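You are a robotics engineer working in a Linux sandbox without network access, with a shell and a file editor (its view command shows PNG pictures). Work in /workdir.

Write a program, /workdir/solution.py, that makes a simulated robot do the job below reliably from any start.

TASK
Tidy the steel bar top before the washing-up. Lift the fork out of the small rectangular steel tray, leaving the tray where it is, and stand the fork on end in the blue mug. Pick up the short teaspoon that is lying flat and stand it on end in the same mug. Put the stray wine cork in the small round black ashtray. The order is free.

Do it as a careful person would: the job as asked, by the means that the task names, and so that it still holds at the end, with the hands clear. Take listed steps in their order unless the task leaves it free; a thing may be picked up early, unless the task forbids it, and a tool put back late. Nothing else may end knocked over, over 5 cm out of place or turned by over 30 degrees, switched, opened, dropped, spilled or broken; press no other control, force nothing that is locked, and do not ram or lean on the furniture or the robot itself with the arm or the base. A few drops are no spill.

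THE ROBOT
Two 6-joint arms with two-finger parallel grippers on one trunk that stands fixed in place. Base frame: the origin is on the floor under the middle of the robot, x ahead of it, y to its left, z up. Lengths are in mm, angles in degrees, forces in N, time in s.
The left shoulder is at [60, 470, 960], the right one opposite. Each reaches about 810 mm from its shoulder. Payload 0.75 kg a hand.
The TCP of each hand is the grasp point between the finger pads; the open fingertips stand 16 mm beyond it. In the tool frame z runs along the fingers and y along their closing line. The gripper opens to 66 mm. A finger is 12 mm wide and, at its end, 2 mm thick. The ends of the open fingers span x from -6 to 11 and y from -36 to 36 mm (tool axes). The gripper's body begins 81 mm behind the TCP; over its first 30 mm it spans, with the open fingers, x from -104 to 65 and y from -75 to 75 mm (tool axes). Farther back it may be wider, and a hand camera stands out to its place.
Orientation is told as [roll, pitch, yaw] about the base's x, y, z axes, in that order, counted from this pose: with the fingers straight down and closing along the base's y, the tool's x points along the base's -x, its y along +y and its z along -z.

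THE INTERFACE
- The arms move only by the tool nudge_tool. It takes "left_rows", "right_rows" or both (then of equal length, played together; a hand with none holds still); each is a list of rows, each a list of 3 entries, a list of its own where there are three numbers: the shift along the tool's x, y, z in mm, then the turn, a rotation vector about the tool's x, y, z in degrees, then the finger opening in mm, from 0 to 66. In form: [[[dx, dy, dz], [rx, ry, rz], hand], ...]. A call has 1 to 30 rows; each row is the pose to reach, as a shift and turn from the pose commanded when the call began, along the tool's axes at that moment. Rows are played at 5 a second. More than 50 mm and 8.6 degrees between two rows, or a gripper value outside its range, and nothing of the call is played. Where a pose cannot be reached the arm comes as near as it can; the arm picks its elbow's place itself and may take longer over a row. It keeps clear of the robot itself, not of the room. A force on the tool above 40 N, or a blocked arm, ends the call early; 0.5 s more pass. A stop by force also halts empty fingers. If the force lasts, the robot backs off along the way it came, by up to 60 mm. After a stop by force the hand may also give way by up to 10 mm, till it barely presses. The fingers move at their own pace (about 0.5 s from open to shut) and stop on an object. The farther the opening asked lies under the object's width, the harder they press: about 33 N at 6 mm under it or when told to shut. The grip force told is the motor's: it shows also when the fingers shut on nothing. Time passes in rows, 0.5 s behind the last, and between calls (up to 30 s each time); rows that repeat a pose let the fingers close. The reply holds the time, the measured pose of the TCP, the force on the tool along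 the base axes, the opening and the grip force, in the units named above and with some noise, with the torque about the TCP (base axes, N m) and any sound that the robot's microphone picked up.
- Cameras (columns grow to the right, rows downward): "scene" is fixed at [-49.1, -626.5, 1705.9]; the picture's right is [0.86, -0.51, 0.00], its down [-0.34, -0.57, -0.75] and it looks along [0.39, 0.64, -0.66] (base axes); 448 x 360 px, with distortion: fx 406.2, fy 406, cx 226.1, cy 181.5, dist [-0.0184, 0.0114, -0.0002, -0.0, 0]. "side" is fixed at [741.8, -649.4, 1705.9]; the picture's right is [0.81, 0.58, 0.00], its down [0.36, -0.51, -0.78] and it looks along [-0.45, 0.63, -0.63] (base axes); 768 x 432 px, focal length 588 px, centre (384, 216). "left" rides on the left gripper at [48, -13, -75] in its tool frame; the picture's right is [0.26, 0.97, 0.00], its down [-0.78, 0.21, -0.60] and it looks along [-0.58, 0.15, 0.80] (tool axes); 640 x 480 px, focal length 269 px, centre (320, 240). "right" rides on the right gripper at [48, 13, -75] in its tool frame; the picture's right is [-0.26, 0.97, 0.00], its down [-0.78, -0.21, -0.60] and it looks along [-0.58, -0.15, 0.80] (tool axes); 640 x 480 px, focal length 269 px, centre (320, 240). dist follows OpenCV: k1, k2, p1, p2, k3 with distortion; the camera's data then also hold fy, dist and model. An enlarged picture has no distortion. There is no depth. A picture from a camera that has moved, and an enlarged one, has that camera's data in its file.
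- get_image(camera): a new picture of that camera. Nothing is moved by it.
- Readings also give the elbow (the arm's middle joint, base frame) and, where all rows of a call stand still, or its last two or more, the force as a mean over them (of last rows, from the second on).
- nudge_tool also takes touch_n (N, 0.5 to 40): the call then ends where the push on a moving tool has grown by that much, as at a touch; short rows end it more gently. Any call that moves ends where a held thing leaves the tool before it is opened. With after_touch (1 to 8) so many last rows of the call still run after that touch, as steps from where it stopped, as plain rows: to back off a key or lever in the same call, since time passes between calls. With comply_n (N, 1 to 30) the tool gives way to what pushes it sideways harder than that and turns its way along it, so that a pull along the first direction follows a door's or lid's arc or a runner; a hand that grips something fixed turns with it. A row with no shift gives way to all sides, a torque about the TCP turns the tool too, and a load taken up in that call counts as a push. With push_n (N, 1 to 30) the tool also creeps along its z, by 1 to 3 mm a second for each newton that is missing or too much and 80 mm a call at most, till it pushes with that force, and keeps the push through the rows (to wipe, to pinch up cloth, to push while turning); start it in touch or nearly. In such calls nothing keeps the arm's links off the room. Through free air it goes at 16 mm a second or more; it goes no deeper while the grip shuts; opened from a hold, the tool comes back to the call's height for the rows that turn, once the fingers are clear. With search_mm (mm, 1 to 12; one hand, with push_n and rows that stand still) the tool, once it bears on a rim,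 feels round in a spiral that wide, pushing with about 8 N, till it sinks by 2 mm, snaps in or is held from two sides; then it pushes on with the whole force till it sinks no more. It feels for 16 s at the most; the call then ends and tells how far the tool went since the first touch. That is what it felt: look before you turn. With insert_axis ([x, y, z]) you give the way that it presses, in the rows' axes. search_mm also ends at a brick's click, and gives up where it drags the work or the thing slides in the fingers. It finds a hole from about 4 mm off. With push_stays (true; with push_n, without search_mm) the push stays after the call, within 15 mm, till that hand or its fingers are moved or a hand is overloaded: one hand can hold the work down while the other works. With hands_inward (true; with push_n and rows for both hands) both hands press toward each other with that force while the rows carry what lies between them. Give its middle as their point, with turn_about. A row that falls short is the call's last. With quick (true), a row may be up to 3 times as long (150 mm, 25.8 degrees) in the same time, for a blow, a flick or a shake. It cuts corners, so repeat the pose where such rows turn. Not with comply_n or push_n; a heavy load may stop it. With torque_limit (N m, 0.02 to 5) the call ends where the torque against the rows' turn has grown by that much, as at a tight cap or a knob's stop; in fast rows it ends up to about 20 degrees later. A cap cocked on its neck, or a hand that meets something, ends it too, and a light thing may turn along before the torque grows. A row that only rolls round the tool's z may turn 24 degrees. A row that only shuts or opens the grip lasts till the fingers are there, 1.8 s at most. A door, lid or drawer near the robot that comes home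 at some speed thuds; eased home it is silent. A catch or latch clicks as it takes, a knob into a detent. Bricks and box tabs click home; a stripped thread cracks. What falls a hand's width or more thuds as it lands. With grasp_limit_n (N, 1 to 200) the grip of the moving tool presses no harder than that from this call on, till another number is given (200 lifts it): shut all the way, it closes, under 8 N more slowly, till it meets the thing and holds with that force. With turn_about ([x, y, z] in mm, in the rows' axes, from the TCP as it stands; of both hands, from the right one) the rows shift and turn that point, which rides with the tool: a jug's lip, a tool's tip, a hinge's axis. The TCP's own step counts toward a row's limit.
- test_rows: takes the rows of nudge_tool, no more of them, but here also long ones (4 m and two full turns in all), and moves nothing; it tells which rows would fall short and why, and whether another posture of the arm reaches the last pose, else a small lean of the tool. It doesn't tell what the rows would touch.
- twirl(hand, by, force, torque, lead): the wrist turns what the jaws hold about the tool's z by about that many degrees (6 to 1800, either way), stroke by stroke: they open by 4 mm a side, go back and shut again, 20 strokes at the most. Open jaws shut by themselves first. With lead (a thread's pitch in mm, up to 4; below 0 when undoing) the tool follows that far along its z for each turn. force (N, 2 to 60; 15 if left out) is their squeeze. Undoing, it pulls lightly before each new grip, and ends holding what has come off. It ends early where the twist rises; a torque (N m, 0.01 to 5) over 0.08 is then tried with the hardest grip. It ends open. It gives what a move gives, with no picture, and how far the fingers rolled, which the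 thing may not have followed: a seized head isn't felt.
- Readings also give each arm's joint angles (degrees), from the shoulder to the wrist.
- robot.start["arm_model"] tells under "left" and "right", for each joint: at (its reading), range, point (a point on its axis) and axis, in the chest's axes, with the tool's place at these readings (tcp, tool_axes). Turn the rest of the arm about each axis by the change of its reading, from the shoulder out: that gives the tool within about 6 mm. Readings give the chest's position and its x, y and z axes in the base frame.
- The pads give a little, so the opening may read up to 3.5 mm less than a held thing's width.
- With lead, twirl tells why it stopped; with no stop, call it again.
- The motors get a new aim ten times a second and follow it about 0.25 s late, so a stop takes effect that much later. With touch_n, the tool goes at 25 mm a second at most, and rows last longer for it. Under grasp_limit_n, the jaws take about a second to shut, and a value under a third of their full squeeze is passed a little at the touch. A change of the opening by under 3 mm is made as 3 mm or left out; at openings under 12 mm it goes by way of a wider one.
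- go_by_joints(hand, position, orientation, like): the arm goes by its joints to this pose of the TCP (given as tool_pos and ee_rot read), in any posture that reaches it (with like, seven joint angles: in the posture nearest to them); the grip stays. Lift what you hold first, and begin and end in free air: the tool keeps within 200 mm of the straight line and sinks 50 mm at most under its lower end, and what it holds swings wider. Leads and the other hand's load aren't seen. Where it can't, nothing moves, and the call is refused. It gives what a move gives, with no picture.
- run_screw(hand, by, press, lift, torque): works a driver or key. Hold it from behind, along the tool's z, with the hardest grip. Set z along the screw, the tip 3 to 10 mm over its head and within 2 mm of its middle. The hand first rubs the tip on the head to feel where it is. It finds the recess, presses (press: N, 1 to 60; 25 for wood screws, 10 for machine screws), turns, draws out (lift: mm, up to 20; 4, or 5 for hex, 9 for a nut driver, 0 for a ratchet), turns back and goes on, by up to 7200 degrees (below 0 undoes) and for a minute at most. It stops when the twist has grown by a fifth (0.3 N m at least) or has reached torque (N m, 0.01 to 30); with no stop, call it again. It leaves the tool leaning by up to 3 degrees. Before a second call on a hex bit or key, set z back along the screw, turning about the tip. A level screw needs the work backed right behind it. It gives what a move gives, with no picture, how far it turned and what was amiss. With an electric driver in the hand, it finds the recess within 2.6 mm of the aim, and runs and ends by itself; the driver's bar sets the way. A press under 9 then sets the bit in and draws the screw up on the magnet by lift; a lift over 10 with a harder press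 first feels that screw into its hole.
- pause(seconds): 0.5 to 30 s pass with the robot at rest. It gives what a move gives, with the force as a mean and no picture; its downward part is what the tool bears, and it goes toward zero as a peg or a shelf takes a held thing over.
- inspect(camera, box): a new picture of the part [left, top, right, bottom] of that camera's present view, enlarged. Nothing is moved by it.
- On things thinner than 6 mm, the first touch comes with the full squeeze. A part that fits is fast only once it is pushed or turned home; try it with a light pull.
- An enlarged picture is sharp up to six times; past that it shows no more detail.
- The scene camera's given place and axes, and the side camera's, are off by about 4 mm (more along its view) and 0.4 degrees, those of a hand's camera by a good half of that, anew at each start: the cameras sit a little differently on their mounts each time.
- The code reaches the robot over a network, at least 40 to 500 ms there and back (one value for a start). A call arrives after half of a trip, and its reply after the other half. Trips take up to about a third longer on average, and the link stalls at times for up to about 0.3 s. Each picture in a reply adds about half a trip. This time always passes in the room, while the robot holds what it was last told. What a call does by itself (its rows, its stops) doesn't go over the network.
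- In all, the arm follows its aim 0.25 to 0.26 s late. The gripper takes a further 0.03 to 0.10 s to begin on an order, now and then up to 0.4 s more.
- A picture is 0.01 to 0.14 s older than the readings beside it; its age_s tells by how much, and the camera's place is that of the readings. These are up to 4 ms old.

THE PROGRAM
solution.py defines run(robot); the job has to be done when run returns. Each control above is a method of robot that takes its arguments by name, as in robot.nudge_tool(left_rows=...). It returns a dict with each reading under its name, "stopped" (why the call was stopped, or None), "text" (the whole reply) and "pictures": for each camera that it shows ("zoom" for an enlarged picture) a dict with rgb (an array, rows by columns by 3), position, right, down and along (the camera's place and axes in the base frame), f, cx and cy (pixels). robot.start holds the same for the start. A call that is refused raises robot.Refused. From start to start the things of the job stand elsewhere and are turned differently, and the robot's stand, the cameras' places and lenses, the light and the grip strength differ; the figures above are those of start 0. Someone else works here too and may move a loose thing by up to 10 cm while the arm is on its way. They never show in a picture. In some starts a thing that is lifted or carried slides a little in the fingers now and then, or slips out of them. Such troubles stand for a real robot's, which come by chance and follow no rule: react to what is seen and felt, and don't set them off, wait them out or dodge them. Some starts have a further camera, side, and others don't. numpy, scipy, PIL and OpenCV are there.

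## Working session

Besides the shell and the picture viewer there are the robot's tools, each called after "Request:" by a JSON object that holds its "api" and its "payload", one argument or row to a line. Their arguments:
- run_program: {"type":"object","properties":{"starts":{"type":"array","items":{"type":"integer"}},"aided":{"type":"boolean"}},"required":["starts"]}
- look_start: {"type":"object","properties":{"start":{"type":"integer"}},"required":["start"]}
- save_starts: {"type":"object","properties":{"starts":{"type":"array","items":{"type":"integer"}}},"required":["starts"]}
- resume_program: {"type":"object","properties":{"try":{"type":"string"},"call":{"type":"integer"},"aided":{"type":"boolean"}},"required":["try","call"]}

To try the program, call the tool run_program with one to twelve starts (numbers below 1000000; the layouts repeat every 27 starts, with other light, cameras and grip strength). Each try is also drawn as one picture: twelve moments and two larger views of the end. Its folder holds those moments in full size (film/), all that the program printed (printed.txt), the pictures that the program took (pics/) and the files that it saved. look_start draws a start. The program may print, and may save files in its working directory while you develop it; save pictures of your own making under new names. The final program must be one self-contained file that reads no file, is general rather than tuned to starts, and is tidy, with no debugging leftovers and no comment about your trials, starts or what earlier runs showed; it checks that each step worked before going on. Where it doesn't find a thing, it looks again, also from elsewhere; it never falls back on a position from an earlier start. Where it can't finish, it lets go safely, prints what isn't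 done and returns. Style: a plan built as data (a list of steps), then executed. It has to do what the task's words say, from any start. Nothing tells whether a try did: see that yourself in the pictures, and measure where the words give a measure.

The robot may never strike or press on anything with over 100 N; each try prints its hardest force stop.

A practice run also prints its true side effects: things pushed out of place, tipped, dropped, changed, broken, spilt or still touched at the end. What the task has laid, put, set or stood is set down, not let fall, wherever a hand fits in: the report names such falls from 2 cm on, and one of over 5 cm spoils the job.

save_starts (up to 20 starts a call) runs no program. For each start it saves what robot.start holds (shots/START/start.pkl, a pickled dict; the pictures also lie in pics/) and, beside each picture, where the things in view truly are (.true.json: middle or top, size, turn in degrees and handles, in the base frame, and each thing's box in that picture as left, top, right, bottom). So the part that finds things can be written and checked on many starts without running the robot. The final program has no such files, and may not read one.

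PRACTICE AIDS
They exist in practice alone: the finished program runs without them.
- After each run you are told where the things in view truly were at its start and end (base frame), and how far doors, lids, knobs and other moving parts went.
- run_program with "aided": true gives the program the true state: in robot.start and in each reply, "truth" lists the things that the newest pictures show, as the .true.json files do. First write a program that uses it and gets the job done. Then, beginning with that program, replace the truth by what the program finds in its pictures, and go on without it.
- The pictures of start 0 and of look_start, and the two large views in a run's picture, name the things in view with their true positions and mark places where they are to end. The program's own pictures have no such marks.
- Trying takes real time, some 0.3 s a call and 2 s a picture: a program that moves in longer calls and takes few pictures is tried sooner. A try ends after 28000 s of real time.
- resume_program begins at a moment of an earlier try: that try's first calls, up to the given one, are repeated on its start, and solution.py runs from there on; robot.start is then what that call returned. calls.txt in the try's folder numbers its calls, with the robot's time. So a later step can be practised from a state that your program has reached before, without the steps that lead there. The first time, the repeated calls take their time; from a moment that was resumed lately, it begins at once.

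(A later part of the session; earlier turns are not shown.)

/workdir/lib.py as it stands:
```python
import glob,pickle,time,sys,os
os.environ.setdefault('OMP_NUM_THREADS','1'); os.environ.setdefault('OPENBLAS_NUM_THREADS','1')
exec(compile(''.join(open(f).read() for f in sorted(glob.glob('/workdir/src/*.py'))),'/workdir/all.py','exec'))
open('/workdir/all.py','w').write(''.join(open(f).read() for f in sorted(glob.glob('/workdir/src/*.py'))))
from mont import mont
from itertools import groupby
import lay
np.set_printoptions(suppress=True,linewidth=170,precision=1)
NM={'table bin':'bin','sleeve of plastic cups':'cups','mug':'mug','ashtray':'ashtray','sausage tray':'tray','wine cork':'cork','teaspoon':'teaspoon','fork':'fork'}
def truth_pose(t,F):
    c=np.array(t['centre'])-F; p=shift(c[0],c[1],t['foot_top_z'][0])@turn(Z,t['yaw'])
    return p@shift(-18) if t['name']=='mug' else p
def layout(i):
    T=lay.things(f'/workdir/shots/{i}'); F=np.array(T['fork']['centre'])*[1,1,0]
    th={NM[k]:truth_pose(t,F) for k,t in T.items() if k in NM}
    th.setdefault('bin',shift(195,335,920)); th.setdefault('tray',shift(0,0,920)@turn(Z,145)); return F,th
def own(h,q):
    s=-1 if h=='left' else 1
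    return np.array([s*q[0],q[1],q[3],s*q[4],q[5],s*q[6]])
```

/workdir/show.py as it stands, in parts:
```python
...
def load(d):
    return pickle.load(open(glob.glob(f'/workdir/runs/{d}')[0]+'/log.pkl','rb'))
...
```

Request:
{"api": "run_program", "payload": {
  "starts": [113,114,115,116,117,118,119,120,121,122,123,124]
}}

```text
start 113: the program ran to its end; ended at 266 s after 151 calls; force stops 0; side effects: none; picture: runs/041_start113/film.png
truly, at the start (base frame, mm): fork middle [420.0, -230.0, 935.0], turned 178.0 degrees; mug middle [650.0, -60.0, 968.0], turned 79.0 degrees; teaspoon middle [355.0, -19.0, 927.0], turned -41.0 degrees; wine cork middle [462.0, 45.0, 931.0], turned 122.0 degrees; ashtray middle [312.0, 200.0, 934.0], turned -120.0 degrees; dark beer tap middle [470.0, 335.0, 1275.0], turned to 0.0 degrees (shut 0.0, open 50.0); cherry beer tap middle [470.0, 225.0, 1275.0], turned to -0.0 degrees (shut 0.0, open 50.0); sleeve of plastic cups middle [525.0, 250.0, 1020.0], turned 0.0 degrees; sink spout middle [602.0, -602.0, 1035.0], turned to -26.0 degrees (shut -42.0, open 42.0); sausage tray middle [420.0, -230.0, 932.0], turned 145.0 degrees; spray bottle trigger middle [625.0, 313.0, 1113.0], turned to -0.0 degrees (shut 0.0, open 20.0); spray bottle middle [635.0, 285.0, 1039.0], turned -70.0 degrees; hot tap middle [679.0, -581.0, 967.0], turned to 0.0 degrees (shut 0.0, open 180.0)
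truly, at the end (base frame, mm): fork middle [667.0, -58.0, 1008.0], turned -144.0 degrees; mug middle [651.0, -60.0, 968.0], turned 79.0 degrees; teaspoon middle [674.0, -69.0, 993.0], turned -179.0 degrees; wine cork middle [310.0, 195.0, 939.0], turned -1.0 degrees; ashtray middle [312.0, 200.0, 934.0], turned -120.0 degrees; dark beer tap middle [470.0, 335.0, 1275.0], turned to 0.0 degrees (shut 0.0, open 50.0); cherry beer tap middle [470.0, 225.0, 1275.0], turned to -0.0 degrees (shut 0.0, open 50.0); sleeve of plastic cups middle [525.0, 250.0, 1020.0], turned 0.0 degrees; sink spout middle [602.0, -602.0, 1035.0], turned to -26.0 degrees (shut -42.0, open 42.0); sausage tray middle [420.0, -228.0, 932.0], turned 145.0 degrees; spray bottle middle [635.0, 285.0, 1039.0], turned -70.0 degrees
truly, parts that move: dark beer tap turns from 0 (shut) to 50 (open) degrees: 0 at the start, 0 to 0 on the way, 0 at the end; cherry beer tap turns from 0 (shut) to 50 (open) degrees: -0 at the start, -0 to -0 on the way, -0 at the end; sink spout turns from -42 (shut) to 42 (open) degrees: -26 at the start, -26 to -26 on the way, -26 at the end; spray bottle trigger turns from 0 (shut) to 20 (open) degrees: -0 at the start, -0 to -0 on the way, -0 at the end; hot tap turns from 0 (shut) to 180 (open) degrees: 0 at the start, 0 to 0 on the way, 0 at the end

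start 114: the program ran to its end; ended at 361 s after 185 calls; force stops 0; side effects: none; picture: runs/041_start114/film.png
truly, at the start (base frame, mm): fork middle [470.0, -280.0, 935.0], turned 178.0 degrees; mug middle [667.0, -172.0, 968.0], turned -105.0 degrees; teaspoon middle [447.0, -75.0, 927.0], turned -90.0 degrees; wine cork middle [367.0, -12.0, 931.0], turned 90.0 degrees; ashtray middle [393.0, 151.0, 934.0], turned 152.0 degrees; white beer tap middle [520.0, 485.0, 1275.0], turned to -0.0 degrees (shut 0.0, open 50.0); amber beer tap middle [520.0, 640.0, 1275.0], turned to 0.0 degrees (shut 0.0, open 50.0); dark beer tap middle [520.0, 285.0, 1275.0], turned to 0.0 degrees (shut 0.0, open 50.0); sausage tray middle [470.0, -280.0, 932.0], turned 145.0 degrees; cherry beer tap middle [520.0, 175.0, 1275.0], turned to -0.0 degrees (shut 0.0, open 50.0); sleeve of plastic cups middle [575.0, 200.0, 1020.0], turned 0.0 degrees; blonde beer tap middle [520.0, 790.0, 1275.0], turned to -0.0 degrees (shut 0.0, open 50.0); spray bottle trigger middle [675.0, 263.0, 1113.0], turned to -0.0 degrees (shut 0.0, open 20.0)
truly, at the end (base frame, mm): fork middle [700.0, -157.0, 1008.0], turned -171.0 degrees; mug middle [668.0, -172.0, 968.0], turned -105.0 degrees; teaspoon middle [695.0, -142.0, 993.0], turned -160.0 degrees; wine cork middle [390.0, 154.0, 939.0], turned 49.0 degrees; ashtray middle [391.0, 153.0, 934.0], turned 152.0 degrees; white beer tap middle [520.0, 485.0, 1275.0], turned to -0.0 degrees (shut 0.0, open 50.0); amber beer tap middle [520.0, 640.0, 1275.0], turned to 0.0 degrees (shut 0.0, open 50.0); dark beer tap middle [520.0, 285.0, 1275.0], turned to 0.0 degrees (shut 0.0, open 50.0); sausage tray middle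 [471.0, -277.0, 932.0], turned 146.0 degrees; cherry beer tap middle [520.0, 175.0, 1275.0], turned to -0.0 degrees (shut 0.0, open 50.0); blonde beer tap middle [520.0, 790.0, 1275.0], turned to -0.0 degrees (shut 0.0, open 50.0); sleeve of plastic cups middle [575.0, 200.0, 1020.0], turned 0.0 degrees; sink spout middle [652.0, -652.0, 1035.0], turned to -26.0 degrees (shut -42.0, open 42.0); spray bottle trigger middle [675.0, 263.0, 1113.0], turned to -0.0 degrees (shut 0.0, open 20.0)
truly, parts that move: white beer tap turns from 0 (shut) to 50 (open) degrees: -0 at the start, -0 to -0 on the way, -0 at the end; amber beer tap turns from 0 (shut) to 50 (open) degrees: 0 at the start, 0 to 0 on the way, 0 at the end; dark beer tap turns from 0 (shut) to 50 (open) degrees: 0 at the start, 0 to 0 on the way, 0 at the end; cherry beer tap turns from 0 (shut) to 50 (open) degrees: -0 at the start, -0 to -0 on the way, -0 at the end; blonde beer tap turns from 0 (shut) to 50 (open) degrees: -0 at the start, -0 to -0 on the way, -0 at the end; spray bottle trigger turns from 0 (shut) to 20 (open) degrees: -0 at the start, -0 to -0 on the way, -0 at the end; sink spout turns from -42 (shut) to 42 (open) degrees: -26 at the start, -26 to -26 on the way, -26 at the end
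Setback: the right arm stopped: stopped in row 8 (right hand): the held thing left the tool; the commanded pose is now the measured one

start 115: the program ran to its end; ended at 274 s after 152 calls; force stops 0; side effects: none; picture: runs/041_start115/film.png
truly, at the start (base frame, mm): fork middle [470.0, -130.0, 935.0], turned 178.0 degrees; mug middle [587.0, 40.0, 968.0], turned 0.0 degrees; teaspoon middle [444.0, 33.0, 927.0], turned -1.0 degrees; wine cork middle [517.0, 172.0, 931.0], turned -61.0 degrees; ashtray middle [367.0, 380.0, 934.0], turned 166.0 degrees; cherry beer tap middle [520.0, 325.0, 1275.0], turned to -0.0 degrees (shut 0.0, open 50.0); dark beer tap middle [520.0, 435.0, 1275.0], turned to 0.0 degrees (shut 0.0, open 50.0); sleeve of plastic cups middle [575.0, 350.0, 1020.0], turned 0.0 degrees; sink spout middle [652.0, -502.0, 1035.0], turned to -26.0 degrees (shut -42.0, open 42.0); table bin middle [665.0, 205.0, 1005.0], turned 0.0 degrees; sausage tray middle [470.0, -130.0, 932.0], turned 145.0 degrees
truly, at the end (base frame, mm): fork middle [593.0, 52.0, 1007.0], turned -150.0 degrees; mug middle [587.0, 40.0, 968.0], turned 0.0 degrees; teaspoon middle [597.0, 28.0, 994.0], turned 123.0 degrees; wine cork middle [367.0, 378.0, 939.0], turned -130.0 degrees; ashtray middle [367.0, 379.0, 934.0], turned 166.0 degrees; dark beer tap middle [520.0, 435.0, 1275.0], turned to 0.0 degrees (shut 0.0, open 50.0); cherry beer tap middle [520.0, 325.0, 1275.0], turned to -0.0 degrees (shut 0.0, open 50.0); white beer tap middle [520.0, 635.0, 1275.0], turned to -0.0 degrees (shut 0.0, open 50.0); sleeve of plastic cups middle [575.0, 350.0, 1020.0], turned 0.0 degrees; sink spout middle [652.0, -502.0, 1035.0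], turned to -26.0 degrees (shut -42.0, open 42.0); amber beer tap middle [520.0, 790.0, 1275.0], turned to 0.0 degrees (shut 0.0, open 50.0); spray bottle middle [685.0, 385.0, 1039.0], turned -70.0 degrees
truly, parts that move: cherry beer tap turns from 0 (shut) to 50 (open) degrees: -0 at the start, -0 to -0 on the way, -0 at the end; dark beer tap turns from 0 (shut) to 50 (open) degrees: 0 at the start, 0 to 0 on the way, 0 at the end; sink spout turns from -42 (shut) to 42 (open) degrees: -26 at the start, -26 to -26 on the way, -26 at the end; white beer tap turns from 0 (shut) to 50 (open) degrees: -0 at the start, -0 to -0 on the way, -0 at the end; spray bottle trigger turns from 0 (shut) to 20 (open) degrees: -0 at the start, -0 to -0 on the way, -0 at the end; amber beer tap turns from 0 (shut) to 50 (open) degrees: 0 at the start, 0 to 0 on the way, 0 at the end; hot tap turns from 0 (shut) to 180 (open) degrees: 0 at the start, 0 to 0 on the way, 0 at the end

start 116: the program ran to its end; ended at 397 s after 182 calls; force stops 0; side effects: none; picture: runs/041_start116/film.png
truly, at the start (base frame, mm): fork middle [420.0, -130.0, 935.0], turned 178.0 degrees; mug middle [642.0, 37.0, 968.0], turned -53.0 degrees; teaspoon middle [346.0, 55.0, 927.0], turned 177.0 degrees; wine cork middle [393.0, 114.0, 931.0], turned 150.0 degrees; ashtray middle [443.0, 206.0, 934.0], turned 71.0 degrees; dark beer tap middle [470.0, 435.0, 1275.0], turned to 0.0 degrees (shut 0.0, open 50.0); cherry beer tap middle [470.0, 325.0, 1275.0], turned to -0.0 degrees (shut 0.0, open 50.0); sleeve of plastic cups middle [525.0, 350.0, 1020.0], turned 0.0 degrees; sink spout middle [602.0, -502.0, 1035.0], turned to -26.0 degrees (shut -42.0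, open 42.0); spray bottle middle [635.0, 385.0, 1039.0], turned -70.0 degrees; hot tap middle [679.0, -481.0, 967.0], turned to 0.0 degrees (shut 0.0, open 180.0); sausage tray middle [420.0, -130.0, 932.0], turned 145.0 degrees; table bin middle [615.0, 205.0, 1005.0], turned 0.0 degrees; cold tap middle [679.0, -607.0, 967.0], turned to -0.0 degrees (shut 0.0, open 180.0)
truly, at the end (base frame, mm): fork middle [604.0, 29.0, 1016.0], turned 35.0 degrees; mug middle [642.0, 37.0, 968.0], turned -52.0 degrees; teaspoon middle [659.0, 53.0, 993.0], turned 161.0 degrees; wine cork middle [443.0, 208.0, 939.0], turned 166.0 degrees; ashtray middle [444.0, 207.0, 934.0], turned 71.0 degrees; dark beer tap middle [470.0, 435.0, 1275.0], turned to 0.0 degrees (shut 0.0, open 50.0); cherry beer tap middle [470.0, 325.0, 1275.0], turned to -0.0 degrees (shut 0.0, open 50.0); sleeve of plastic cups middle [525.0, 350.0, 1020.0], turned 0.0 degrees; sink spout middle [602.0, -502.0, 1035.0], turned to -26.0 degrees (shut -42.0, open 42.0); spray bottle middle [635.0, 385.0, 1039.0], turned -70.0 degrees; hot tap middle [679.0, -481.0, 967.0], turned to 0.0 degrees (shut 0.0, open 180.0)
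truly, parts that move: dark beer tap turns from 0 (shut) to 50 (open) degrees: 0 at the start, 0 to 0 on the way, 0 at the end; cherry beer tap turns from 0 (shut) to 50 (open) degrees: -0 at the start, -0 to -0 on the way, -0 at the end; sink spout turns from -42 (shut) to 42 (open) degrees: -26 at the start, -26 to -26 on the way, -26 at the end; hot tap turns from 0 (shut) to 180 (open) degrees: 0 at the start, 0 to 0 on the way, 0 at the end; cold tap turns from 0 (shut) to 180 (open) degrees: -0 at the start, -0 to -0 on the way, -0 at the end; spray bottle trigger turns from 0 (shut) to 20 (open) degrees: -0 at the start, -0 to -0 on the way, -0 at the end
Setback: the right arm stopped: stopped in row 7 (right hand): the held thing left the tool; the commanded pose is now the measured one

start 117: the program ran to its end; ended at 253 s after 152 calls; force stops 0; side effects: none; picture: runs/041_start117/film.png
truly, at the start (base frame, mm): fork middle [470.0, -280.0, 935.0], turned 178.0 degrees; mug middle [704.0, -138.0, 968.0], turned -51.0 degrees; teaspoon middle [404.0, -117.0, 927.0], turned 8.0 degrees; wine cork middle [427.0, 17.0, 931.0], turned 163.0 degrees; ashtray middle [367.0, 194.0, 934.0], turned 96.0 degrees; white beer tap middle [520.0, 485.0, 1275.0], turned to -0.0 degrees (shut 0.0, open 50.0); amber beer tap middle [520.0, 640.0, 1275.0], turned to 0.0 degrees (shut 0.0, open 50.0); dark beer tap middle [520.0, 285.0, 1275.0], turned to 0.0 degrees (shut 0.0, open 50.0); sausage tray middle [470.0, -280.0, 932.0], turned 145.0 degrees; cherry beer tap middle [520.0, 175.0, 1275.0], turned to -0.0 degrees (shut 0.0, open 50.0); blonde beer tap middle [520.0, 790.0, 1275.0], turned to -0.0 degrees (shut 0.0, open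 50.0); sleeve of plastic cups middle [575.0, 200.0, 1020.0], turned 0.0 degrees
truly, at the end (base frame, mm): fork middle [714.0, -120.0, 1012.0], turned -152.0 degrees; mug middle [704.0, -138.0, 968.0], turned -51.0 degrees; teaspoon middle [716.0, -117.0, 992.0], turned -160.0 degrees; wine cork middle [367.0, 193.0, 939.0], turned -90.0 degrees; ashtray middle [365.0, 194.0, 934.0], turned 96.0 degrees; white beer tap middle [520.0, 485.0, 1275.0], turned to -0.0 degrees (shut 0.0, open 50.0); amber beer tap middle [520.0, 640.0, 1275.0], turned to 0.0 degrees (shut 0.0, open 50.0); dark beer tap middle [520.0, 285.0, 1275.0], turned to 0.0 degrees (shut 0.0, open 50.0); sausage tray middle [470.0, -279.0, 932.0], turned 145.0 degrees; cherry beer tap middle [520.0, 175.0, 1275.0], turned to -0.0 degrees (shut 0.0, open 50.0); blonde beer tap middle [520.0, 790.0, 1275.0], turned to -0.0 degrees (shut 0.0, open 50.0); sleeve of plastic cups middle [575.0, 200.0, 1020.0], turned 0.0 degrees; sink spout middle [652.0, -652.0, 1035.0], turned to -26.0 degrees (shut -42.0, open 42.0)
truly, parts that move: white beer tap turns from 0 (shut) to 50 (open) degrees: -0 at the start, -0 to -0 on the way, -0 at the end; amber beer tap turns from 0 (shut) to 50 (open) degrees: 0 at the start, 0 to 0 on the way, 0 at the end; dark beer tap turns from 0 (shut) to 50 (open) degrees: 0 at the start, 0 to 0 on the way, 0 at the end; cherry beer tap turns from 0 (shut) to 50 (open) degrees: -0 at the start, -0 to -0 on the way, -0 at the end; blonde beer tap turns from 0 (shut) to 50 (open) degrees: -0 at the start, -0 to -0 on the way, -0 at the end; sink spout turns from -42 (shut) to 42 (open) degrees: -26 at the start, -26 to -26 on the way, -26 at the end

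start 118: the program ran to its end; ended at 467 s after 241 calls; force stops 0; side effects: none; picture: runs/041_start118/film.png
truly, at the start (base frame, mm): fork middle [470.0, -180.0, 935.0], turned 178.0 degrees; mug middle [587.0, -10.0, 968.0], turned 0.0 degrees; teaspoon middle [425.0, -3.0, 927.0], turned 166.0 degrees; wine cork middle [364.0, 140.0, 931.0], turned -104.0 degrees; ashtray middle [486.0, 199.0, 934.0], turned 70.0 degrees; cherry beer tap middle [520.0, 275.0, 1275.0], turned to -0.0 degrees (shut 0.0, open 50.0); dark beer tap middle [520.0, 385.0, 1275.0], turned to 0.0 degrees (shut 0.0, open 50.0); sleeve of plastic cups middle [575.0, 300.0, 1020.0], turned 0.0 degrees; sink spout middle [652.0, -552.0, 1035.0], turned to -26.0 degrees (shut -42.0, open 42.0); sausage tray middle [470.0, -180.0, 932.0], turned 145.0 degrees; spray bottle trigger middle [675.0, 363.0, 1113.0], turned to -0.0 degrees (shut 0.0, open 20.0); table bin middle [665.0, 155.0, 1005.0], turned 0.0 degrees
truly, at the end (base frame, mm): fork middle [596.0, -6.0, 1008.0], turned -166.0 degrees; mug middle [587.0, -10.0, 968.0], turned 0.0 degrees; teaspoon middle [596.0, -17.0, 992.0], turned 116.0 degrees; wine cork middle [480.0, 197.0, 939.0], turned -75.0 degrees; ashtray middle [481.0, 198.0, 934.0], turned 70.0 degrees; dark beer tap middle [520.0, 385.0, 1275.0], turned to 0.0 degrees (shut 0.0, open 50.0); white beer tap middle [520.0, 585.0, 1275.0], turned to -0.0 degrees (shut 0.0, open 50.0); cherry beer tap middle [520.0, 275.0, 1275.0], turned to -0.0 degrees (shut 0.0, open 50.0); amber beer tap middle [520.0, 740.0, 1275.0], turned to 0.0 degrees (shut 0.0, open 50.0); sleeve of plastic cups middle [575.0, 300.0, 1020.0], turned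 0.0 degrees; sink spout middle [652.0, -552.0, 1035.0], turned to -26.0 degrees (shut -42.0, open 42.0); spray bottle trigger middle [675.0, 363.0, 1113.0], turned to -0.0 degrees (shut 0.0, open 20.0); sausage tray middle [471.0, -175.0, 932.0], turned 146.0 degrees
truly, parts that move: cherry beer tap turns from 0 (shut) to 50 (open) degrees: -0 at the start, -0 to -0 on the way, -0 at the end; dark beer tap turns from 0 (shut) to 50 (open) degrees: 0 at the start, 0 to 0 on the way, 0 at the end; sink spout turns from -42 (shut) to 42 (open) degrees: -26 at the start, -26 to -26 on the way, -26 at the end; spray bottle trigger turns from 0 (shut) to 20 (open) degrees: -0 at the start, -0 to -0 on the way, -0 at the end; white beer tap turns from 0 (shut) to 50 (open) degrees: -0 at the start, -0 to -0 on the way, -0 at the end; amber beer tap turns from 0 (shut) to 50 (open) degrees: 0 at the start, 0 to 0 on the way, 0 at the end; hot tap turns from 0 (shut) to 180 (open) degrees: 0 at the start, 0 to 0 on the way, 0 at the end
Setback: the cork is not seen under the hand
Setback: the teaspoon has caught on something
Setback: the teaspoon has caught on something

start 119: the program ran to its end; ended at 266 s after 159 calls; force stops 0; side effects: none; picture: runs/041_start119/film.png
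truly, at the start (base frame, mm): fork middle [420.0, -230.0, 935.0], turned 178.0 degrees; mug middle [618.0, -62.0, 968.0], turned 113.0 degrees; teaspoon middle [370.0, -70.0, 927.0], turned -180.0 degrees; wine cork middle [424.0, 192.0, 931.0], turned -16.0 degrees; ashtray middle [386.0, 4.0, 934.0], turned -78.0 degrees; white beer tap middle [470.0, 535.0, 1275.0], turned to -0.0 degrees (shut 0.0, open 50.0); dark beer tap middle [470.0, 335.0, 1275.0], turned to 0.0 degrees (shut 0.0, open 50.0); cherry beer tap middle [470.0, 225.0, 1275.0], turned to -0.0 degrees (shut 0.0, open 50.0); sausage tray middle [420.0, -230.0, 932.0], turned 145.0 degrees; sleeve of plastic cups middle [525.0, 250.0, 1020.0], turned 0.0 degrees; spray bottle trigger middle [625.0, 313.0, 1113.0], turned to -0.0 degrees (shut 0.0, open 20.0); spray bottle middle [635.0, 285.0, 1039.0], turned -70.0 degrees
truly, at the end (base frame, mm): fork middle [645.0, -73.0, 1011.0], turned -168.0 degrees; mug middle [618.0, -62.0, 968.0], turned 113.0 degrees; teaspoon middle [648.0, -72.0, 991.0], turned -169.0 degrees; wine cork middle [388.0, 7.0, 939.0], turned 105.0 degrees; ashtray middle [387.0, 5.0, 934.0], turned -79.0 degrees; white beer tap middle [470.0, 535.0, 1275.0], turned to -0.0 degrees (shut 0.0, open 50.0); dark beer tap middle [470.0, 335.0, 1275.0], turned to 0.0 degrees (shut 0.0, open 50.0); cherry beer tap middle [470.0, 225.0, 1275.0], turned to -0.0 degrees (shut 0.0, open 50.0); sleeve of plastic cups middle [525.0, 250.0, 1020.0], turned 0.0 degrees; sink spout middle [602.0, -602.0, 1035.0], turned to -26.0 degrees (shut -42.0, open 42.0); spray bottle trigger middle [625.0, 313.0, 1113.0], turned to -0.0 degrees (shut 0.0, open 20.0); sausage tray middle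 [420.0, -230.0, 932.0], turned 145.0 degrees; spray bottle middle [635.0, 285.0, 1039.0], turned -70.0 degrees
truly, parts that move: white beer tap turns from 0 (shut) to 50 (open) degrees: -0 at the start, -0 to -0 on the way, -0 at the end; dark beer tap turns from 0 (shut) to 50 (open) degrees: 0 at the start, 0 to 0 on the way, 0 at the end; cherry beer tap turns from 0 (shut) to 50 (open) degrees: -0 at the start, -0 to -0 on the way, -0 at the end; spray bottle trigger turns from 0 (shut) to 20 (open) degrees: -0 at the start, -0 to -0 on the way, -0 at the end; sink spout turns from -42 (shut) to 42 (open) degrees: -26 at the start, -26 to -26 on the way, -26 at the end
Setback: the cork is not seen under the hand

start 120: the program ran to its end; ended at 544 s after 255 calls; force stops 0; side effects: none; picture: runs/041_start120/film.png
truly, at the start (base frame, mm): fork middle [420.0, -230.0, 935.0], turned 178.0 degrees; mug middle [610.0, -134.0, 968.0], turned -84.0 degrees; teaspoon middle [390.0, -25.0, 927.0], turned -163.0 degrees; wine cork middle [330.0, 75.0, 931.0], turned 83.0 degrees; ashtray middle [417.0, 235.0, 934.0], turned 73.0 degrees; dark beer tap middle [470.0, 335.0, 1275.0], turned to 0.0 degrees (shut 0.0, open 50.0); cherry beer tap middle [470.0, 225.0, 1275.0], turned to -0.0 degrees (shut 0.0, open 50.0); sausage tray middle [420.0, -230.0, 932.0], turned 145.0 degrees; sleeve of plastic cups middle [525.0, 250.0, 1020.0], turned 0.0 degrees; spray bottle middle [635.0, 285.0, 1039.0], turned -70.0 degrees
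truly, at the end (base frame, mm): fork middle [633.0, -109.0, 1007.0], turned -167.0 degrees; mug middle [610.0, -134.0, 968.0], turned -84.0 degrees; teaspoon middle [637.0, -119.0, 994.0], turned 154.0 degrees; wine cork middle [414.0, 234.0, 939.0], turned 27.0 degrees; ashtray middle [417.0, 235.0, 934.0], turned 73.0 degrees; dark beer tap middle [470.0, 335.0, 1275.0], turned to 0.0 degrees (shut 0.0, open 50.0); cherry beer tap middle [470.0, 225.0, 1275.0], turned to -0.0 degrees (shut 0.0, open 50.0); sleeve of plastic cups middle [525.0, 250.0, 1020.0], turned 0.0 degrees; sink spout middle [602.0, -602.0, 1035.0], turned to -26.0 degrees (shut -42.0, open 42.0); sausage tray middle [421.0, -225.0, 932.0], turned 145.0 degrees; spray bottle middle [635.0, 285.0, 1039.0], turned -70.0 degrees
truly, parts that move: dark beer tap turns from 0 (shut) to 50 (open) degrees: 0 at the start, 0 to 0 on the way, 0 at the end; cherry beer tap turns from 0 (shut) to 50 (open) degrees: -0 at the start, -0 to -0 on the way, -0 at the end; sink spout turns from -42 (shut) to 42 (open) degrees: -26 at the start, -26 to -26 on the way, -26 at the end; hot tap turns from 0 (shut) to 180 (open) degrees: 0 at the start, 0 to 0 on the way, 0 at the end; spray bottle trigger turns from 0 (shut) to 20 (open) degrees: -0 at the start, -0 to -0 on the way, -0 at the end
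Setback: the right arm stopped: stopped in row 12 (right hand): the held thing left the tool; the commanded pose is now the measured one
Setback: the right arm stopped: stopped in row 7 (right hand): the held thing left the tool; the commanded pose is now the measured one

start 121: the program ran to its end; ended at 259 s after 153 calls; force stops 0; side effects: none; picture: runs/041_start121/film.png
truly, at the start (base frame, mm): fork middle [420.0, -230.0, 935.0], turned 178.0 degrees; mug middle [537.0, -60.0, 968.0], turned 0.0 degrees; teaspoon middle [353.0, -53.0, 927.0], turned -172.0 degrees; wine cork middle [429.0, 131.0, 931.0], turned -176.0 degrees; ashtray middle [320.0, 177.0, 934.0], turned -56.0 degrees; white beer tap middle [470.0, 535.0, 1275.0], turned to -0.0 degrees (shut 0.0, open 50.0); dark beer tap middle [470.0, 335.0, 1275.0], turned to 0.0 degrees (shut 0.0, open 50.0); cherry beer tap middle [470.0, 225.0, 1275.0], turned to -0.0 degrees (shut 0.0, open 50.0); sleeve of plastic cups middle [525.0, 250.0, 1020.0], turned 0.0 degrees; sink spout middle [602.0, -602.0, 1035.0], turned to -26.0 degrees (shut -42.0, open 42.0); sausage tray middle [420.0, -230.0, 932.0], turned 145.0 degrees; spray bottle trigger middle [625.0, 313.0, 1113.0], turned to -0.0 degrees (shut 0.0, open 20.0); spray bottle middle [635.0, 285.0, 1039.0], turned -70.0 degrees; hot tap middle [679.0, -581.0, 967.0], turned to 0.0 degrees (shut 0.0, open 180.0)
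truly, at the end (base frame, mm): fork middle [530.0, -36.0, 1008.0], turned -120.0 degrees; mug middle [537.0, -60.0, 968.0], turned 0.0 degrees; teaspoon middle [544.0, -59.0, 990.0], turned 119.0 degrees; wine cork middle [319.0, 181.0, 939.0], turned -177.0 degrees; ashtray middle [320.0, 182.0, 934.0], turned -56.0 degrees; white beer tap middle [470.0, 535.0, 1275.0], turned to -0.0 degrees (shut 0.0, open 50.0); dark beer tap middle [470.0, 335.0, 1275.0], turned to 0.0 degrees (shut 0.0, open 50.0); cherry beer tap middle [470.0, 225.0, 1275.0], turned to -0.0 degrees (shut 0.0, open 50.0); sleeve of plastic cups middle [525.0, 250.0, 1020.0], turned 0.0 degrees; sink spout middle [602.0, -602.0, 1035.0], turned to -26.0 degrees (shut -42.0, open 42.0); sausage tray middle [420.0, -230.0, 932.0], turned 145.0 degrees; spray bottle middle [635.0, 285.0, 1039.0], turned -70.0 degrees
truly, parts that move: white beer tap turns from 0 (shut) to 50 (open) degrees: -0 at the start, -0 to -0 on the way, -0 at the end; dark beer tap turns from 0 (shut) to 50 (open) degrees: 0 at the start, 0 to 0 on the way, 0 at the end; cherry beer tap turns from 0 (shut) to 50 (open) degrees: -0 at the start, -0 to -0 on the way, -0 at the end; sink spout turns from -42 (shut) to 42 (open) degrees: -26 at the start, -26 to -26 on the way, -26 at the end; spray bottle trigger turns from 0 (shut) to 20 (open) degrees: -0 at the start, -0 to -0 on the way, -0 at the end; hot tap turns from 0 (shut) to 180 (open) degrees: 0 at the start, 0 to 0 on the way, 0 at the end

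start 122: the program ran to its end; ended at 476 s after 261 calls; force stops 0; side effects: none; picture: runs/041_start122/film.png
truly, at the start (base frame, mm): fork middle [470.0, -280.0, 935.0], turned 178.0 degrees; mug middle [696.0, -177.0, 968.0], turned -94.0 degrees; teaspoon middle [481.0, -93.0, 927.0], turned 164.0 degrees; wine cork middle [394.0, 32.0, 931.0], turned -110.0 degrees; ashtray middle [417.0, 152.0, 934.0], turned 39.0 degrees; white beer tap middle [520.0, 485.0, 1275.0], turned to -0.0 degrees (shut 0.0, open 50.0); amber beer tap middle [520.0, 640.0, 1275.0], turned to 0.0 degrees (shut 0.0, open 50.0); dark beer tap middle [520.0, 285.0, 1275.0], turned to 0.0 degrees (shut 0.0, open 50.0); sausage tray middle [470.0, -280.0, 932.0], turned 145.0 degrees; cherry beer tap middle [520.0, 175.0, 1275.0], turned to -0.0 degrees (shut 0.0, open 50.0); sleeve of plastic cups middle [575.0, 200.0, 1020.0], turned 0.0 degrees
truly, at the end (base frame, mm): fork middle [720.0, -146.0, 1007.0], turned -155.0 degrees; mug middle [696.0, -176.0, 968.0], turned -95.0 degrees; teaspoon middle [725.0, -157.0, 994.0], turned -171.0 degrees; wine cork middle [415.0, 154.0, 939.0], turned -72.0 degrees; ashtray middle [416.0, 152.0, 934.0], turned 38.0 degrees; white beer tap middle [520.0, 485.0, 1275.0], turned to -0.0 degrees (shut 0.0, open 50.0); amber beer tap middle [520.0, 640.0, 1275.0], turned to 0.0 degrees (shut 0.0, open 50.0); dark beer tap middle [520.0, 285.0, 1275.0], turned to 0.0 degrees (shut 0.0, open 50.0); sausage tray middle [471.0, -275.0, 932.0], turned 146.0 degrees; cherry beer tap middle [520.0, 175.0, 1275.0], turned to -0.0 degrees (shut 0.0, open 50.0); sleeve of plastic cups middle [575.0, 200.0, 1020.0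], turned 0.0 degrees; sink spout middle [652.0, -652.0, 1035.0], turned to -26.0 degrees (shut -42.0, open 42.0); spray bottle trigger middle [675.0, 263.0, 1113.0], turned to -0.0 degrees (shut 0.0, open 20.0)
truly, parts that move: white beer tap turns from 0 (shut) to 50 (open) degrees: -0 at the start, -0 to -0 on the way, -0 at the end; amber beer tap turns from 0 (shut) to 50 (open) degrees: 0 at the start, 0 to 0 on the way, 0 at the end; dark beer tap turns from 0 (shut) to 50 (open) degrees: 0 at the start, 0 to 0 on the way, 0 at the end; cherry beer tap turns from 0 (shut) to 50 (open) degrees: -0 at the start, -0 to -0 on the way, -0 at the end; sink spout turns from -42 (shut) to 42 (open) degrees: -26 at the start, -26 to -26 on the way, -26 at the end; spray bottle trigger turns from 0 (shut) to 20 (open) degrees: -0 at the start, -0 to -0 on the way, -0 at the end; hot tap turns from 0 (shut) to 180 (open) degrees: 0 at the start, 0 to 0 on the way, 0 at the end; blonde beer tap turns from 0 (shut) to 50 (open) degrees: -0 at the start, -0 to -0 on the way, -0 at the end
Setback: the right arm stopped: stopped in row 8 (right hand): the held thing left the tool; the commanded pose is now the measured one
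Setback: the right arm stopped: stopped in row 7 (right hand): the held thing left the tool; the commanded pose is now the measured one
Setback: the right arm stopped: stopped in row 1 (right hand): the held thing left the tool; the commanded pose is now the measured one

start 123: the program ran to its end; ended at 281 s after 157 calls; force stops 0; side effects: none; picture: runs/041_start123/film.png
truly, at the start (base frame, mm): fork middle [420.0, -230.0, 935.0], turned 178.0 degrees; mug middle [537.0, -60.0, 968.0], turned 0.0 degrees; teaspoon middle [396.0, -35.0, 927.0], turned -14.0 degrees; wine cork middle [405.0, 73.0, 931.0], turned -97.0 degrees; ashtray middle [388.0, 203.0, 934.0], turned -154.0 degrees; white beer tap middle [470.0, 535.0, 1275.0], turned to -0.0 degrees (shut 0.0, open 50.0); dark beer tap middle [470.0, 335.0, 1275.0], turned to 0.0 degrees (shut 0.0, open 50.0); cherry beer tap middle [470.0, 225.0, 1275.0], turned to -0.0 degrees (shut 0.0, open 50.0); sausage tray middle [420.0, -230.0, 932.0], turned 145.0 degrees; sleeve of plastic cups middle [525.0, 250.0, 1020.0], turned 0.0 degrees; spray bottle trigger middle [625.0, 313.0, 1113.0], turned to -0.0 degrees (shut 0.0, open 20.0); spray bottle middle [635.0, 285.0, 1039.0], turned -70.0 degrees
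truly, at the end (base frame, mm): fork middle [527.0, -35.0, 1007.0], turned -109.0 degrees; mug middle [537.0, -60.0, 968.0], turned 0.0 degrees; teaspoon middle [546.0, -60.0, 993.0], turned -166.0 degrees; wine cork middle [383.0, 206.0, 939.0], turned 59.0 degrees; ashtray middle [384.0, 205.0, 934.0], turned -154.0 degrees; white beer tap middle [470.0, 535.0, 1275.0], turned to -0.0 degrees (shut 0.0, open 50.0); dark beer tap middle [470.0, 335.0, 1275.0], turned to 0.0 degrees (shut 0.0, open 50.0); cherry beer tap middle [470.0, 225.0, 1275.0], turned to -0.0 degrees (shut 0.0, open 50.0); sleeve of plastic cups middle [525.0, 250.0, 1020.0], turned 0.0 degrees; sink spout middle [602.0, -602.0, 1035.0], turned to -26.0 degrees (shut -42.0, open 42.0); spray bottle trigger middle [625.0, 313.0, 1113.0], turned to -0.0 degrees (shut 0.0, open 20.0); sausage tray middle [420.0, -230.0, 932.0], turned 145.0 degrees; spray bottle middle [635.0, 285.0, 1039.0], turned -70.0 degrees; hot tap middle [679.0, -581.0, 967.0], turned to 0.0 degrees (shut 0.0, open 180.0)
truly, parts that move: white beer tap turns from 0 (shut) to 50 (open) degrees: -0 at the start, -0 to -0 on the way, -0 at the end; dark beer tap turns from 0 (shut) to 50 (open) degrees: 0 at the start, 0 to 0 on the way, 0 at the end; cherry beer tap turns from 0 (shut) to 50 (open) degrees: -0 at the start, -0 to -0 on the way, -0 at the end; spray bottle trigger turns from 0 (shut) to 20 (open) degrees: -0 at the start, -0 to -0 on the way, -0 at the end; sink spout turns from -42 (shut) to 42 (open) degrees: -26 at the start, -26 to -26 on the way, -26 at the end; hot tap turns from 0 (shut) to 180 (open) degrees: 0 at the start, 0 to 0 on the way, 0 at the end

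start 124: the program ran to its end; ended at 352 s after 167 calls; force stops 0; side effects: none; picture: runs/041_start124/film.png
truly, at the start (base frame, mm): fork middle [420.0, -230.0, 935.0], turned 178.0 degrees; mug middle [628.0, -55.0, 968.0], turned -161.0 degrees; teaspoon middle [370.0, -70.0, 927.0], turned -180.0 degrees; wine cork middle [336.0, -16.0, 931.0], turned 50.0 degrees; ashtray middle [425.0, 140.0, 934.0], turned 43.0 degrees; white beer tap middle [470.0, 535.0, 1275.0], turned to -0.0 degrees (shut 0.0, open 50.0); dark beer tap middle [470.0, 335.0, 1275.0], turned to 0.0 degrees (shut 0.0, open 50.0); amber beer tap middle [470.0, 690.0, 1275.0], turned to 0.0 degrees (shut 0.0, open 50.0); cherry beer tap middle [470.0, 225.0, 1275.0], turned to -0.0 degrees (shut 0.0, open 50.0); sleeve of plastic cups middle [525.0, 250.0, 1020.0], turned 0.0 degrees; sink spout middle [602.0, -602.0, 1035.0], turned to -26.0 degrees (shut -42.0, open 42.0); sausage tray middle [420.0, -230.0, 932.0], turned 145.0 degrees; spray bottle trigger middle [625.0, 313.0, 1113.0], turned to -0.0 degrees (shut 0.0, open 20.0); spray bottle middle [635.0, 285.0, 1039.0], turned -70.0 degrees; hot tap middle [679.0, -581.0, 967.0], turned to 0.0 degrees (shut 0.0, open 180.0)
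truly, at the end (base frame, mm): fork middle [656.0, -33.0, 1011.0], turned -128.0 degrees; mug middle [628.0, -55.0, 968.0], turned -161.0 degrees; teaspoon middle [659.0, -31.0, 991.0], turned -131.0 degrees; wine cork middle [423.0, 139.0, 939.0], turned -162.0 degrees; ashtray middle [425.0, 140.0, 934.0], turned 43.0 degrees; white beer tap middle [470.0, 535.0, 1275.0], turned to -0.0 degrees (shut 0.0, open 50.0); dark beer tap middle [470.0, 335.0, 1275.0], turned to 0.0 degrees (shut 0.0, open 50.0); amber beer tap middle [470.0, 690.0, 1275.0], turned to 0.0 degrees (shut 0.0, open 50.0); cherry beer tap middle [470.0, 225.0, 1275.0], turned to -0.0 degrees (shut 0.0, open 50.0); sleeve of plastic cups middle [525.0, 250.0, 1020.0], turned 0.0 degrees; sink spout middle [602.0, -602.0, 1035.0], turned to -26.0 degrees (shut -42.0, open 42.0); spray bottle trigger middle [625.0, 313.0, 1113.0], turned to -0.0 degrees (shut 0.0, open 20.0); sausage tray middle [421.0, -228.0, 932.0], turned 145.0 degrees; spray bottle middle [635.0, 285.0, 1039.0], turned -70.0 degrees
truly, parts that move: white beer tap turns from 0 (shut) to 50 (open) degrees: -0 at the start, -0 to -0 on the way, -0 at the end; dark beer tap turns from 0 (shut) to 50 (open) degrees: 0 at the start, 0 to 0 on the way, 0 at the end; amber beer tap turns from 0 (shut) to 50 (open) degrees: 0 at the start, 0 to 0 on the way, 0 at the end; cherry beer tap turns from 0 (shut) to 50 (open) degrees: -0 at the start, -0 to -0 on the way, -0 at the end; sink spout turns from -42 (shut) to 42 (open) degrees: -26 at the start, -26 to -26 on the way, -26 at the end; spray bottle trigger turns from 0 (shut) to 20 (open) degrees: -0 at the start, -0 to -0 on the way, -0 at the end; hot tap turns from 0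 (shut) to 180 (open) degrees: 0 at the start, 0 to 0 on the way, 0 at the end; bucket handle turns from 0 (shut) to 240 (open) degrees: -0 at the start, -0 to -0 on the way, -0 at the end
```

```bash
cd /workdir; diff <(cat src_v7/g_plan.py src_v7/i_job.py) <(cat src/g_plan.py src/i_job.py) | grep '^<' | head -70; ls runs/041_start122 runs/041_start122/film; ls runs/041_start122/pics | tr '\n' ' ' | cut -c1-1800; cat t57.py | head -20
```

```text
< GRIP_PLACES = {"teaspoon": (-36, -44, -30), "fork": (-42, -30, -54)}
< def grasps(name):
<     """Ways to pinch a lying piece: tool poses in its frame, with the fingertips on the top."""
<     if name == "cork":
<         x, tilt, lean, spin = grid([0], range(-45, 46, 15), range(-20, 21, 10), (0, 180))
<         cost = (tilt / 12) ** 2 + (lean / 3) ** 2
<     else:
<         x, tilt, lean, spin = grid(GRIP_PLACES[name], range(-48, 49, 8), (-8, 0, 8), (0, 180))
<         cost = (tilt / 12) ** 2 + (lean / 1.2) ** 2 + abs(x - GRIP_PLACES[name][0]) / 2
<     half_width, height = SHAPES[name].section(x)
<     tool = shift(x, 0, height) @ turn(X, lean) @ turn(Y, -tilt) @ turn(Z, spin) @ DOWN
<     lowest = FINGERTIP_HALF * abs(tool[:, 2, 0]) + (half_width + 4) * abs(tool[:, 2, 1])
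<     depth = (height - lowest) / -tool[:, 2, 2]
<     return Options(tool @ shift(z=depth - FINGERTIP), cost)
<         pose, before = detect(name, views, area, others), self.things.get(name)
<     width: tuple         # the least and the most that the opening reads when it is taken well
<     opening: float       # of the fingers, to take it
<     parting: float       # and to let it go
<         self.piece, self.vessel = errand.piece, errand.vessel
<     def takings(self, arm, tools):
<         return self.space(arm, self.errand.opening).takings(tools)
<     def placings(self, arm, goals, grip):
<         return self.space(arm, self.errand.parting).placings(*goals, grip, shunned)
<             grips = grasps(self.piece)
<                 placing = self.placings(arm, self.goals(False), grips.poses[k])[2]
<                     which, _, taking = self.takings(arm, poses @ grips.poses[k])
<         grips, least, best = grasps(self.piece), np.inf, None
<         for detour in (False, True):
<             if least < DETOUR + 25:
<             goals = self.goals(detour)
<                 which, joints, cost = self.takings(arm, self.place.things[self.piece] @ grips.poses)
<                     _, ends, placing = self.placings(arm, goals, grips.poses[which[k]])
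<                         least, best = total, (arm, grips.poses[which[k]], detour, joints[k, 0])
<         self.arm, self.grip, self.detour, above = best
<             which, joints, cost = self.placings(arm, goals, self.grip)
<         self.above, arm.opening = arm.tool, self.errand.opening
<         if not self.errand.width[0] < arm.gap < self.errand.width[1]:
<         arm.grip(self.errand.parting)
<                 pose, seen = detect_inside(piece, earlier + views, place.things[vessel], poses, others)
<         elif self.piece in place.stowed and place.spot(self.piece, place.survey(), STEEL) and not self.inside():
<             place.stowed.remove(self.piece)
<             arm.grip(max(arm.gap, self.errand.opening))
< TRIES = 12
< ERRANDS = (Errand("cork", "ashtray", lying_in, rolling_in, rise=45, width=(15, 26), opening=42, parting=31),
<            Errand("teaspoon", "mug", standing_in, leaning_in, rise=122, width=(EMPTY, 14), opening=30, parting=22),
<            Errand("fork", "mug", standing_in, leaning_in, rise=140, width=(EMPTY, 14), opening=24, parting=22))
runs/041_start122:
calls.txt
film
film.png
pics
printed.txt
solution.py

runs/041_start122/film:
00_0s.png
01_21s.png
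02_70s.png
03_89s.png
04_112s.png
05_139s.png
06_176s.png
07_225s.png
08_286s.png
09_339s.png
10_419s.png
11_476s.png
000_left.json 000_left.png 000_right.json 000_right.png 000_scene.json 000_scene.png 000_side.json 000_side.png 001_zoom.json 001_zoom.png 002_zoom.json 002_zoom.png 003_zoom.json 003_zoom.png 004_zoom.json 004_zoom.png 005_left.json 005_left.png 007_right.json 007_right.png 008_zoom.json 008_zoom.png 009_zoom.json 009_zoom.png 010_zoom.json 010_zoom.png 011_zoom.json 011_zoom.png 015_right.json 015_right.png 018_right.json 018_right.png 022_left.json 022_left.png 024_left.json 024_left.png 027_zoom.json 027_zoom.png 028_zoom.json 028_zoom.png 029_zoom.json 029_zoom.png 030_zoom.json 030_zoom.png 034_left.json 034_left.png 035_zoom.json 035_zoom.png 036_zoom.json 036_zoom.png 039_left.json 039_left.png 040_zoom.json 040_zoom.png 041_zoom.json 041_zoom.png 055_left.json 055_left.png 056_zoom.json 056_zoom.png 057_zoom.json 057_zoom.png 069_left.json 069_left.png 070_zoom.json 070_zoom.png 071_zoom.json 071_zoom.png 078_left.json 078_left.png 079_zoom.json 079_zoom.png 080_zoom.json 080_zoom.png 086_right.json 086_right.png 087_zoom.json 087_zoom.png 088_zoom.json 088_zoom.png 091_right.json 091_right.png 092_zoom.json 092_zoom.png 093_zoom.json 093_zoom.png 110_right.json 110_right.png 113_right.json 113_right.png 116_left.json 116_left.png 119_left.json 119_left.png 121_zoom.json 121_zoom.png 122_zoom.json 122_zoom.png 123_zoom.json 123_zoom.png 124_zoom.json 124_zoom.png 127_right.json 127_right.png 128_zoom.json 128_zoom.png 129_zoom.json 129_zoom.png 131_right.json 131_right.png 132_zoom.json 132_zoom.png 133_zoom.json 133_zoom.png 150_right.json 150_right.png 152_right.json 152_right.png 156_left.json 156_left.png 158_left.json 158_left.png 160_zoom.json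 160_zoom.png 161_zoom.json 161_zoom.png 162_zoom.json 162_zoom.png 164_zoom.json 164_zoom.png 168_right.json 168_
from show import *
for d in sorted(sum([glob.glob('/workdir/runs/'+g) for g in sys.argv[1:]],[])):
    try: L=pickle.load(open(d+'/log.pkl','rb'))
    except Exception: continue
    C=L['calls']; last=None; out=[]
    for i,c in enumerate(C):
        if 'tray' in c['truth']:
            p=np.array(c['truth']['tray']['centre'][:2])
            if last is not None and norm(p-last)>1.1:
                kind=c['name'] if c['steps'] is None else f"{len(c['args'].get('right_rows',c['args'].get('left_rows')))}r g{c['args'].get('right_rows',c['args'].get('left_rows'))[-1][2]:.0f}"
                out.append(f"{i+1} {c['phase']} {kind} {p-last}")
            last=p
    g=[i for i,c in enumerate(C) if c['phase']=='take fork' and c['steps'] is not None and list(c['args'].values())[0][-1][2]==0 and len(list(c['args'].values())[0])==4]
    info=''
    if g:
        i=g[0]; h=C[i]['steps'][0]
        info='Fz '+' '.join(f"{C[k]['reply'][h+'_contact_force'][2]:.0f}/{C[k]['reply'][h+'_tool_pos'][2]:.1f}" for k in range(i-4,i+1) if C[k]['steps'] is not None)
    print(os.path.basename(d),info,'|',' ; '.join(out))
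```

View /workdir/runs/041_start122/film.png

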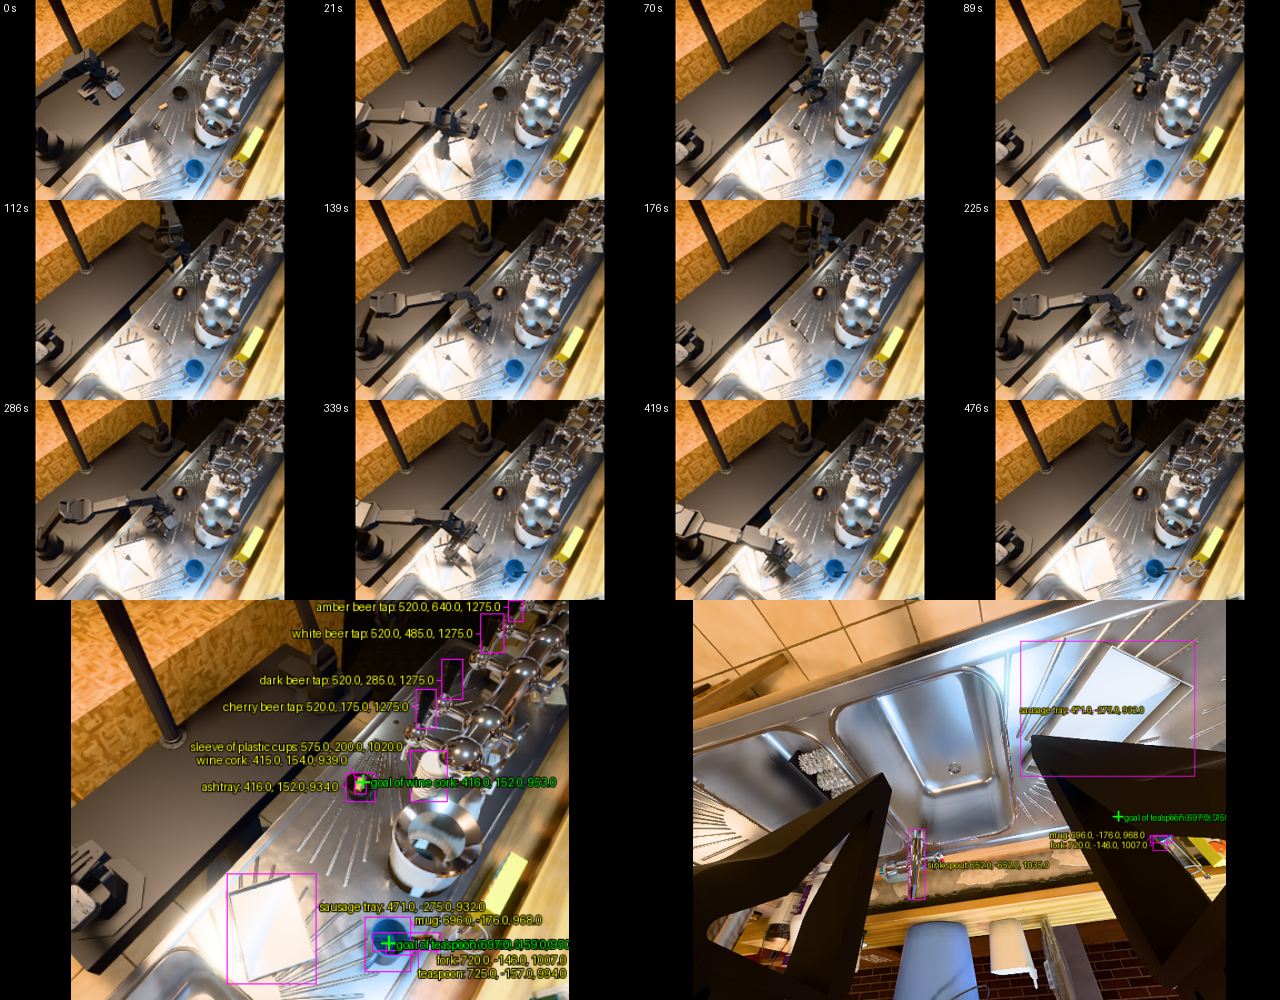

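```bash
cd /workdir; grep -H "held thing left" runs/*/printed.txt | sed 's/runs\///; s/\/printed.txt:Setback://; s/; the commanded.*//; s/: the held thing left the tool//; s/arm stopped: stopped in//' | cut -c1-100; cat > t71.py <<'E'
from show import *
for f in sorted(glob.glob('runs/*/log.pkl')):
    run=f.split('/')[1]
    try: L=load(run)
    except Exception: continue
    if not isinstance(L,dict): continue
    C=L['calls']
    for i,c in enumerate(C):
        if 'left the tool' in (c['reply'].get('stopped') or ''):
            n=c['phase'].split()[1]; h=c['steps'][0]
            g=[k['reply'][h+'_finger_gap'] for k in C[i-2:i+1] if h+'_finger_gap' in k['reply']]
            tt=[k['truth'][n] for k in C[i-3:i+6] if n in k['truth']]
            print(run,i+1,c['phase'],c['reply']['stopped'][:18],len(c['steps'][1]),'gaps',g,[(t['centre'],t['yaw'],t['tilt']) for t in (tt[0],tt[-1])])
E
python t71.py
```

```text
008_start8/printed.txt:fork the right  row 6 (right hand)
013_start30 [90 take teaspoon] the right  row 7 (right hand)
015_start44 the right  row 7 (right hand)
015_start50 the right  row 9 (right hand)
016_start44 [117 take teaspoon] the right  row 8 (right hand)
016_start50 [126 take teaspoon] the left  row 7 (left hand)
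016_start50 [259 take fork] the right  row 7 (right hand)
017_start59 the right  row 9 (right hand)
017_start64 the left  row 7 (left hand)
019_start67 the right  row 8 (right hand)
019_start70 the right  row 7 (right hand)
020_start78 the right  row 8 (right hand)
020_start80 the left  row 7 (left hand)
022_start77 [161 bring fork] the right  row 9 (right hand)
026_start89 the left  row 6 (left hand)
026_start92 the right  row 7 (right hand)
026_start92 the right  row 9 (right hand)
026_start92 the right  row 7 (right hand)
033_start109 the left  row 7 (left hand)
034_start5 [228 take fork] the right  row 5 (right hand)
035_start5 [122 take teaspoon] the right  row 7 (right hand)
041_start114 the right  row 8 (right hand)
041_start116 the right  row 7 (right hand)
041_start120 the right  row 12 (right hand)
041_start120 the right  row 7 (right hand)
041_start122 the right  row 8 (right hand)
041_start122 the right  row 7 (right hand)
041_start122 the right  row 1 (right hand)
008_start8 88 place fork stopped in row 6 ( 16 gaps [7.2, 0.0] [([421.0, -135.0, 935.0], 175.0, 0), ([444.0, -126.0, 944.0], 173.0, 8)]
013_start30 90 take teaspoon stopped in row 7 ( 8 gaps [30.0, 7.3, 0.0] [([438.0, -37.0, 927.0], -166.0, 3), ([436.0, -37.0, 927.0], -167.0, 5)]
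016_start44 117 take teaspoon stopped in row 8 ( 8 gaps [29.2, 7.0, 0.0] [([398.0, -1.0, 927.0], 0.0, 0), ([376.0, 4.0, 927.0], -1.0, 0)]
016_start50 126 take teaspoon stopped in row 7 ( 8 gaps [29.9, 6.9, 0.0] [([421.0, -2.0, 927.0], 160.0, 0), ([407.0, 3.0, 927.0], 160.0, 0)]
016_start50 259 take fork stopped in row 7 ( 8 gaps [29.9, 9.0, 0.0] [([471.0, -180.0, 935.0], 178.0, 0), ([470.0, -179.0, 935.0], 177.0, 0)]
022_start77 161 bring fork stopped in row 9 ( 24 gaps [8.9, 0.0] [([470.0, -180.0, 935.0], 178.0, 0), ([515.0, -187.0, 944.0], 180.0, 9)]
034_start5 228 take fork stopped in row 5 ( 8 gaps [22.1, 9.9, 0.0] [([420.0, -230.0, 935.0], 178.0, 0), ([420.0, -229.0, 935.0], -179.0, 0)]
035_start5 122 take teaspoon stopped in row 7 ( 8 gaps [29.2, 7.1, 0.0] [([401.0, -49.0, 927.0], -4.0, 13), ([390.0, -58.0, 927.0], -4.0, 5)]
```

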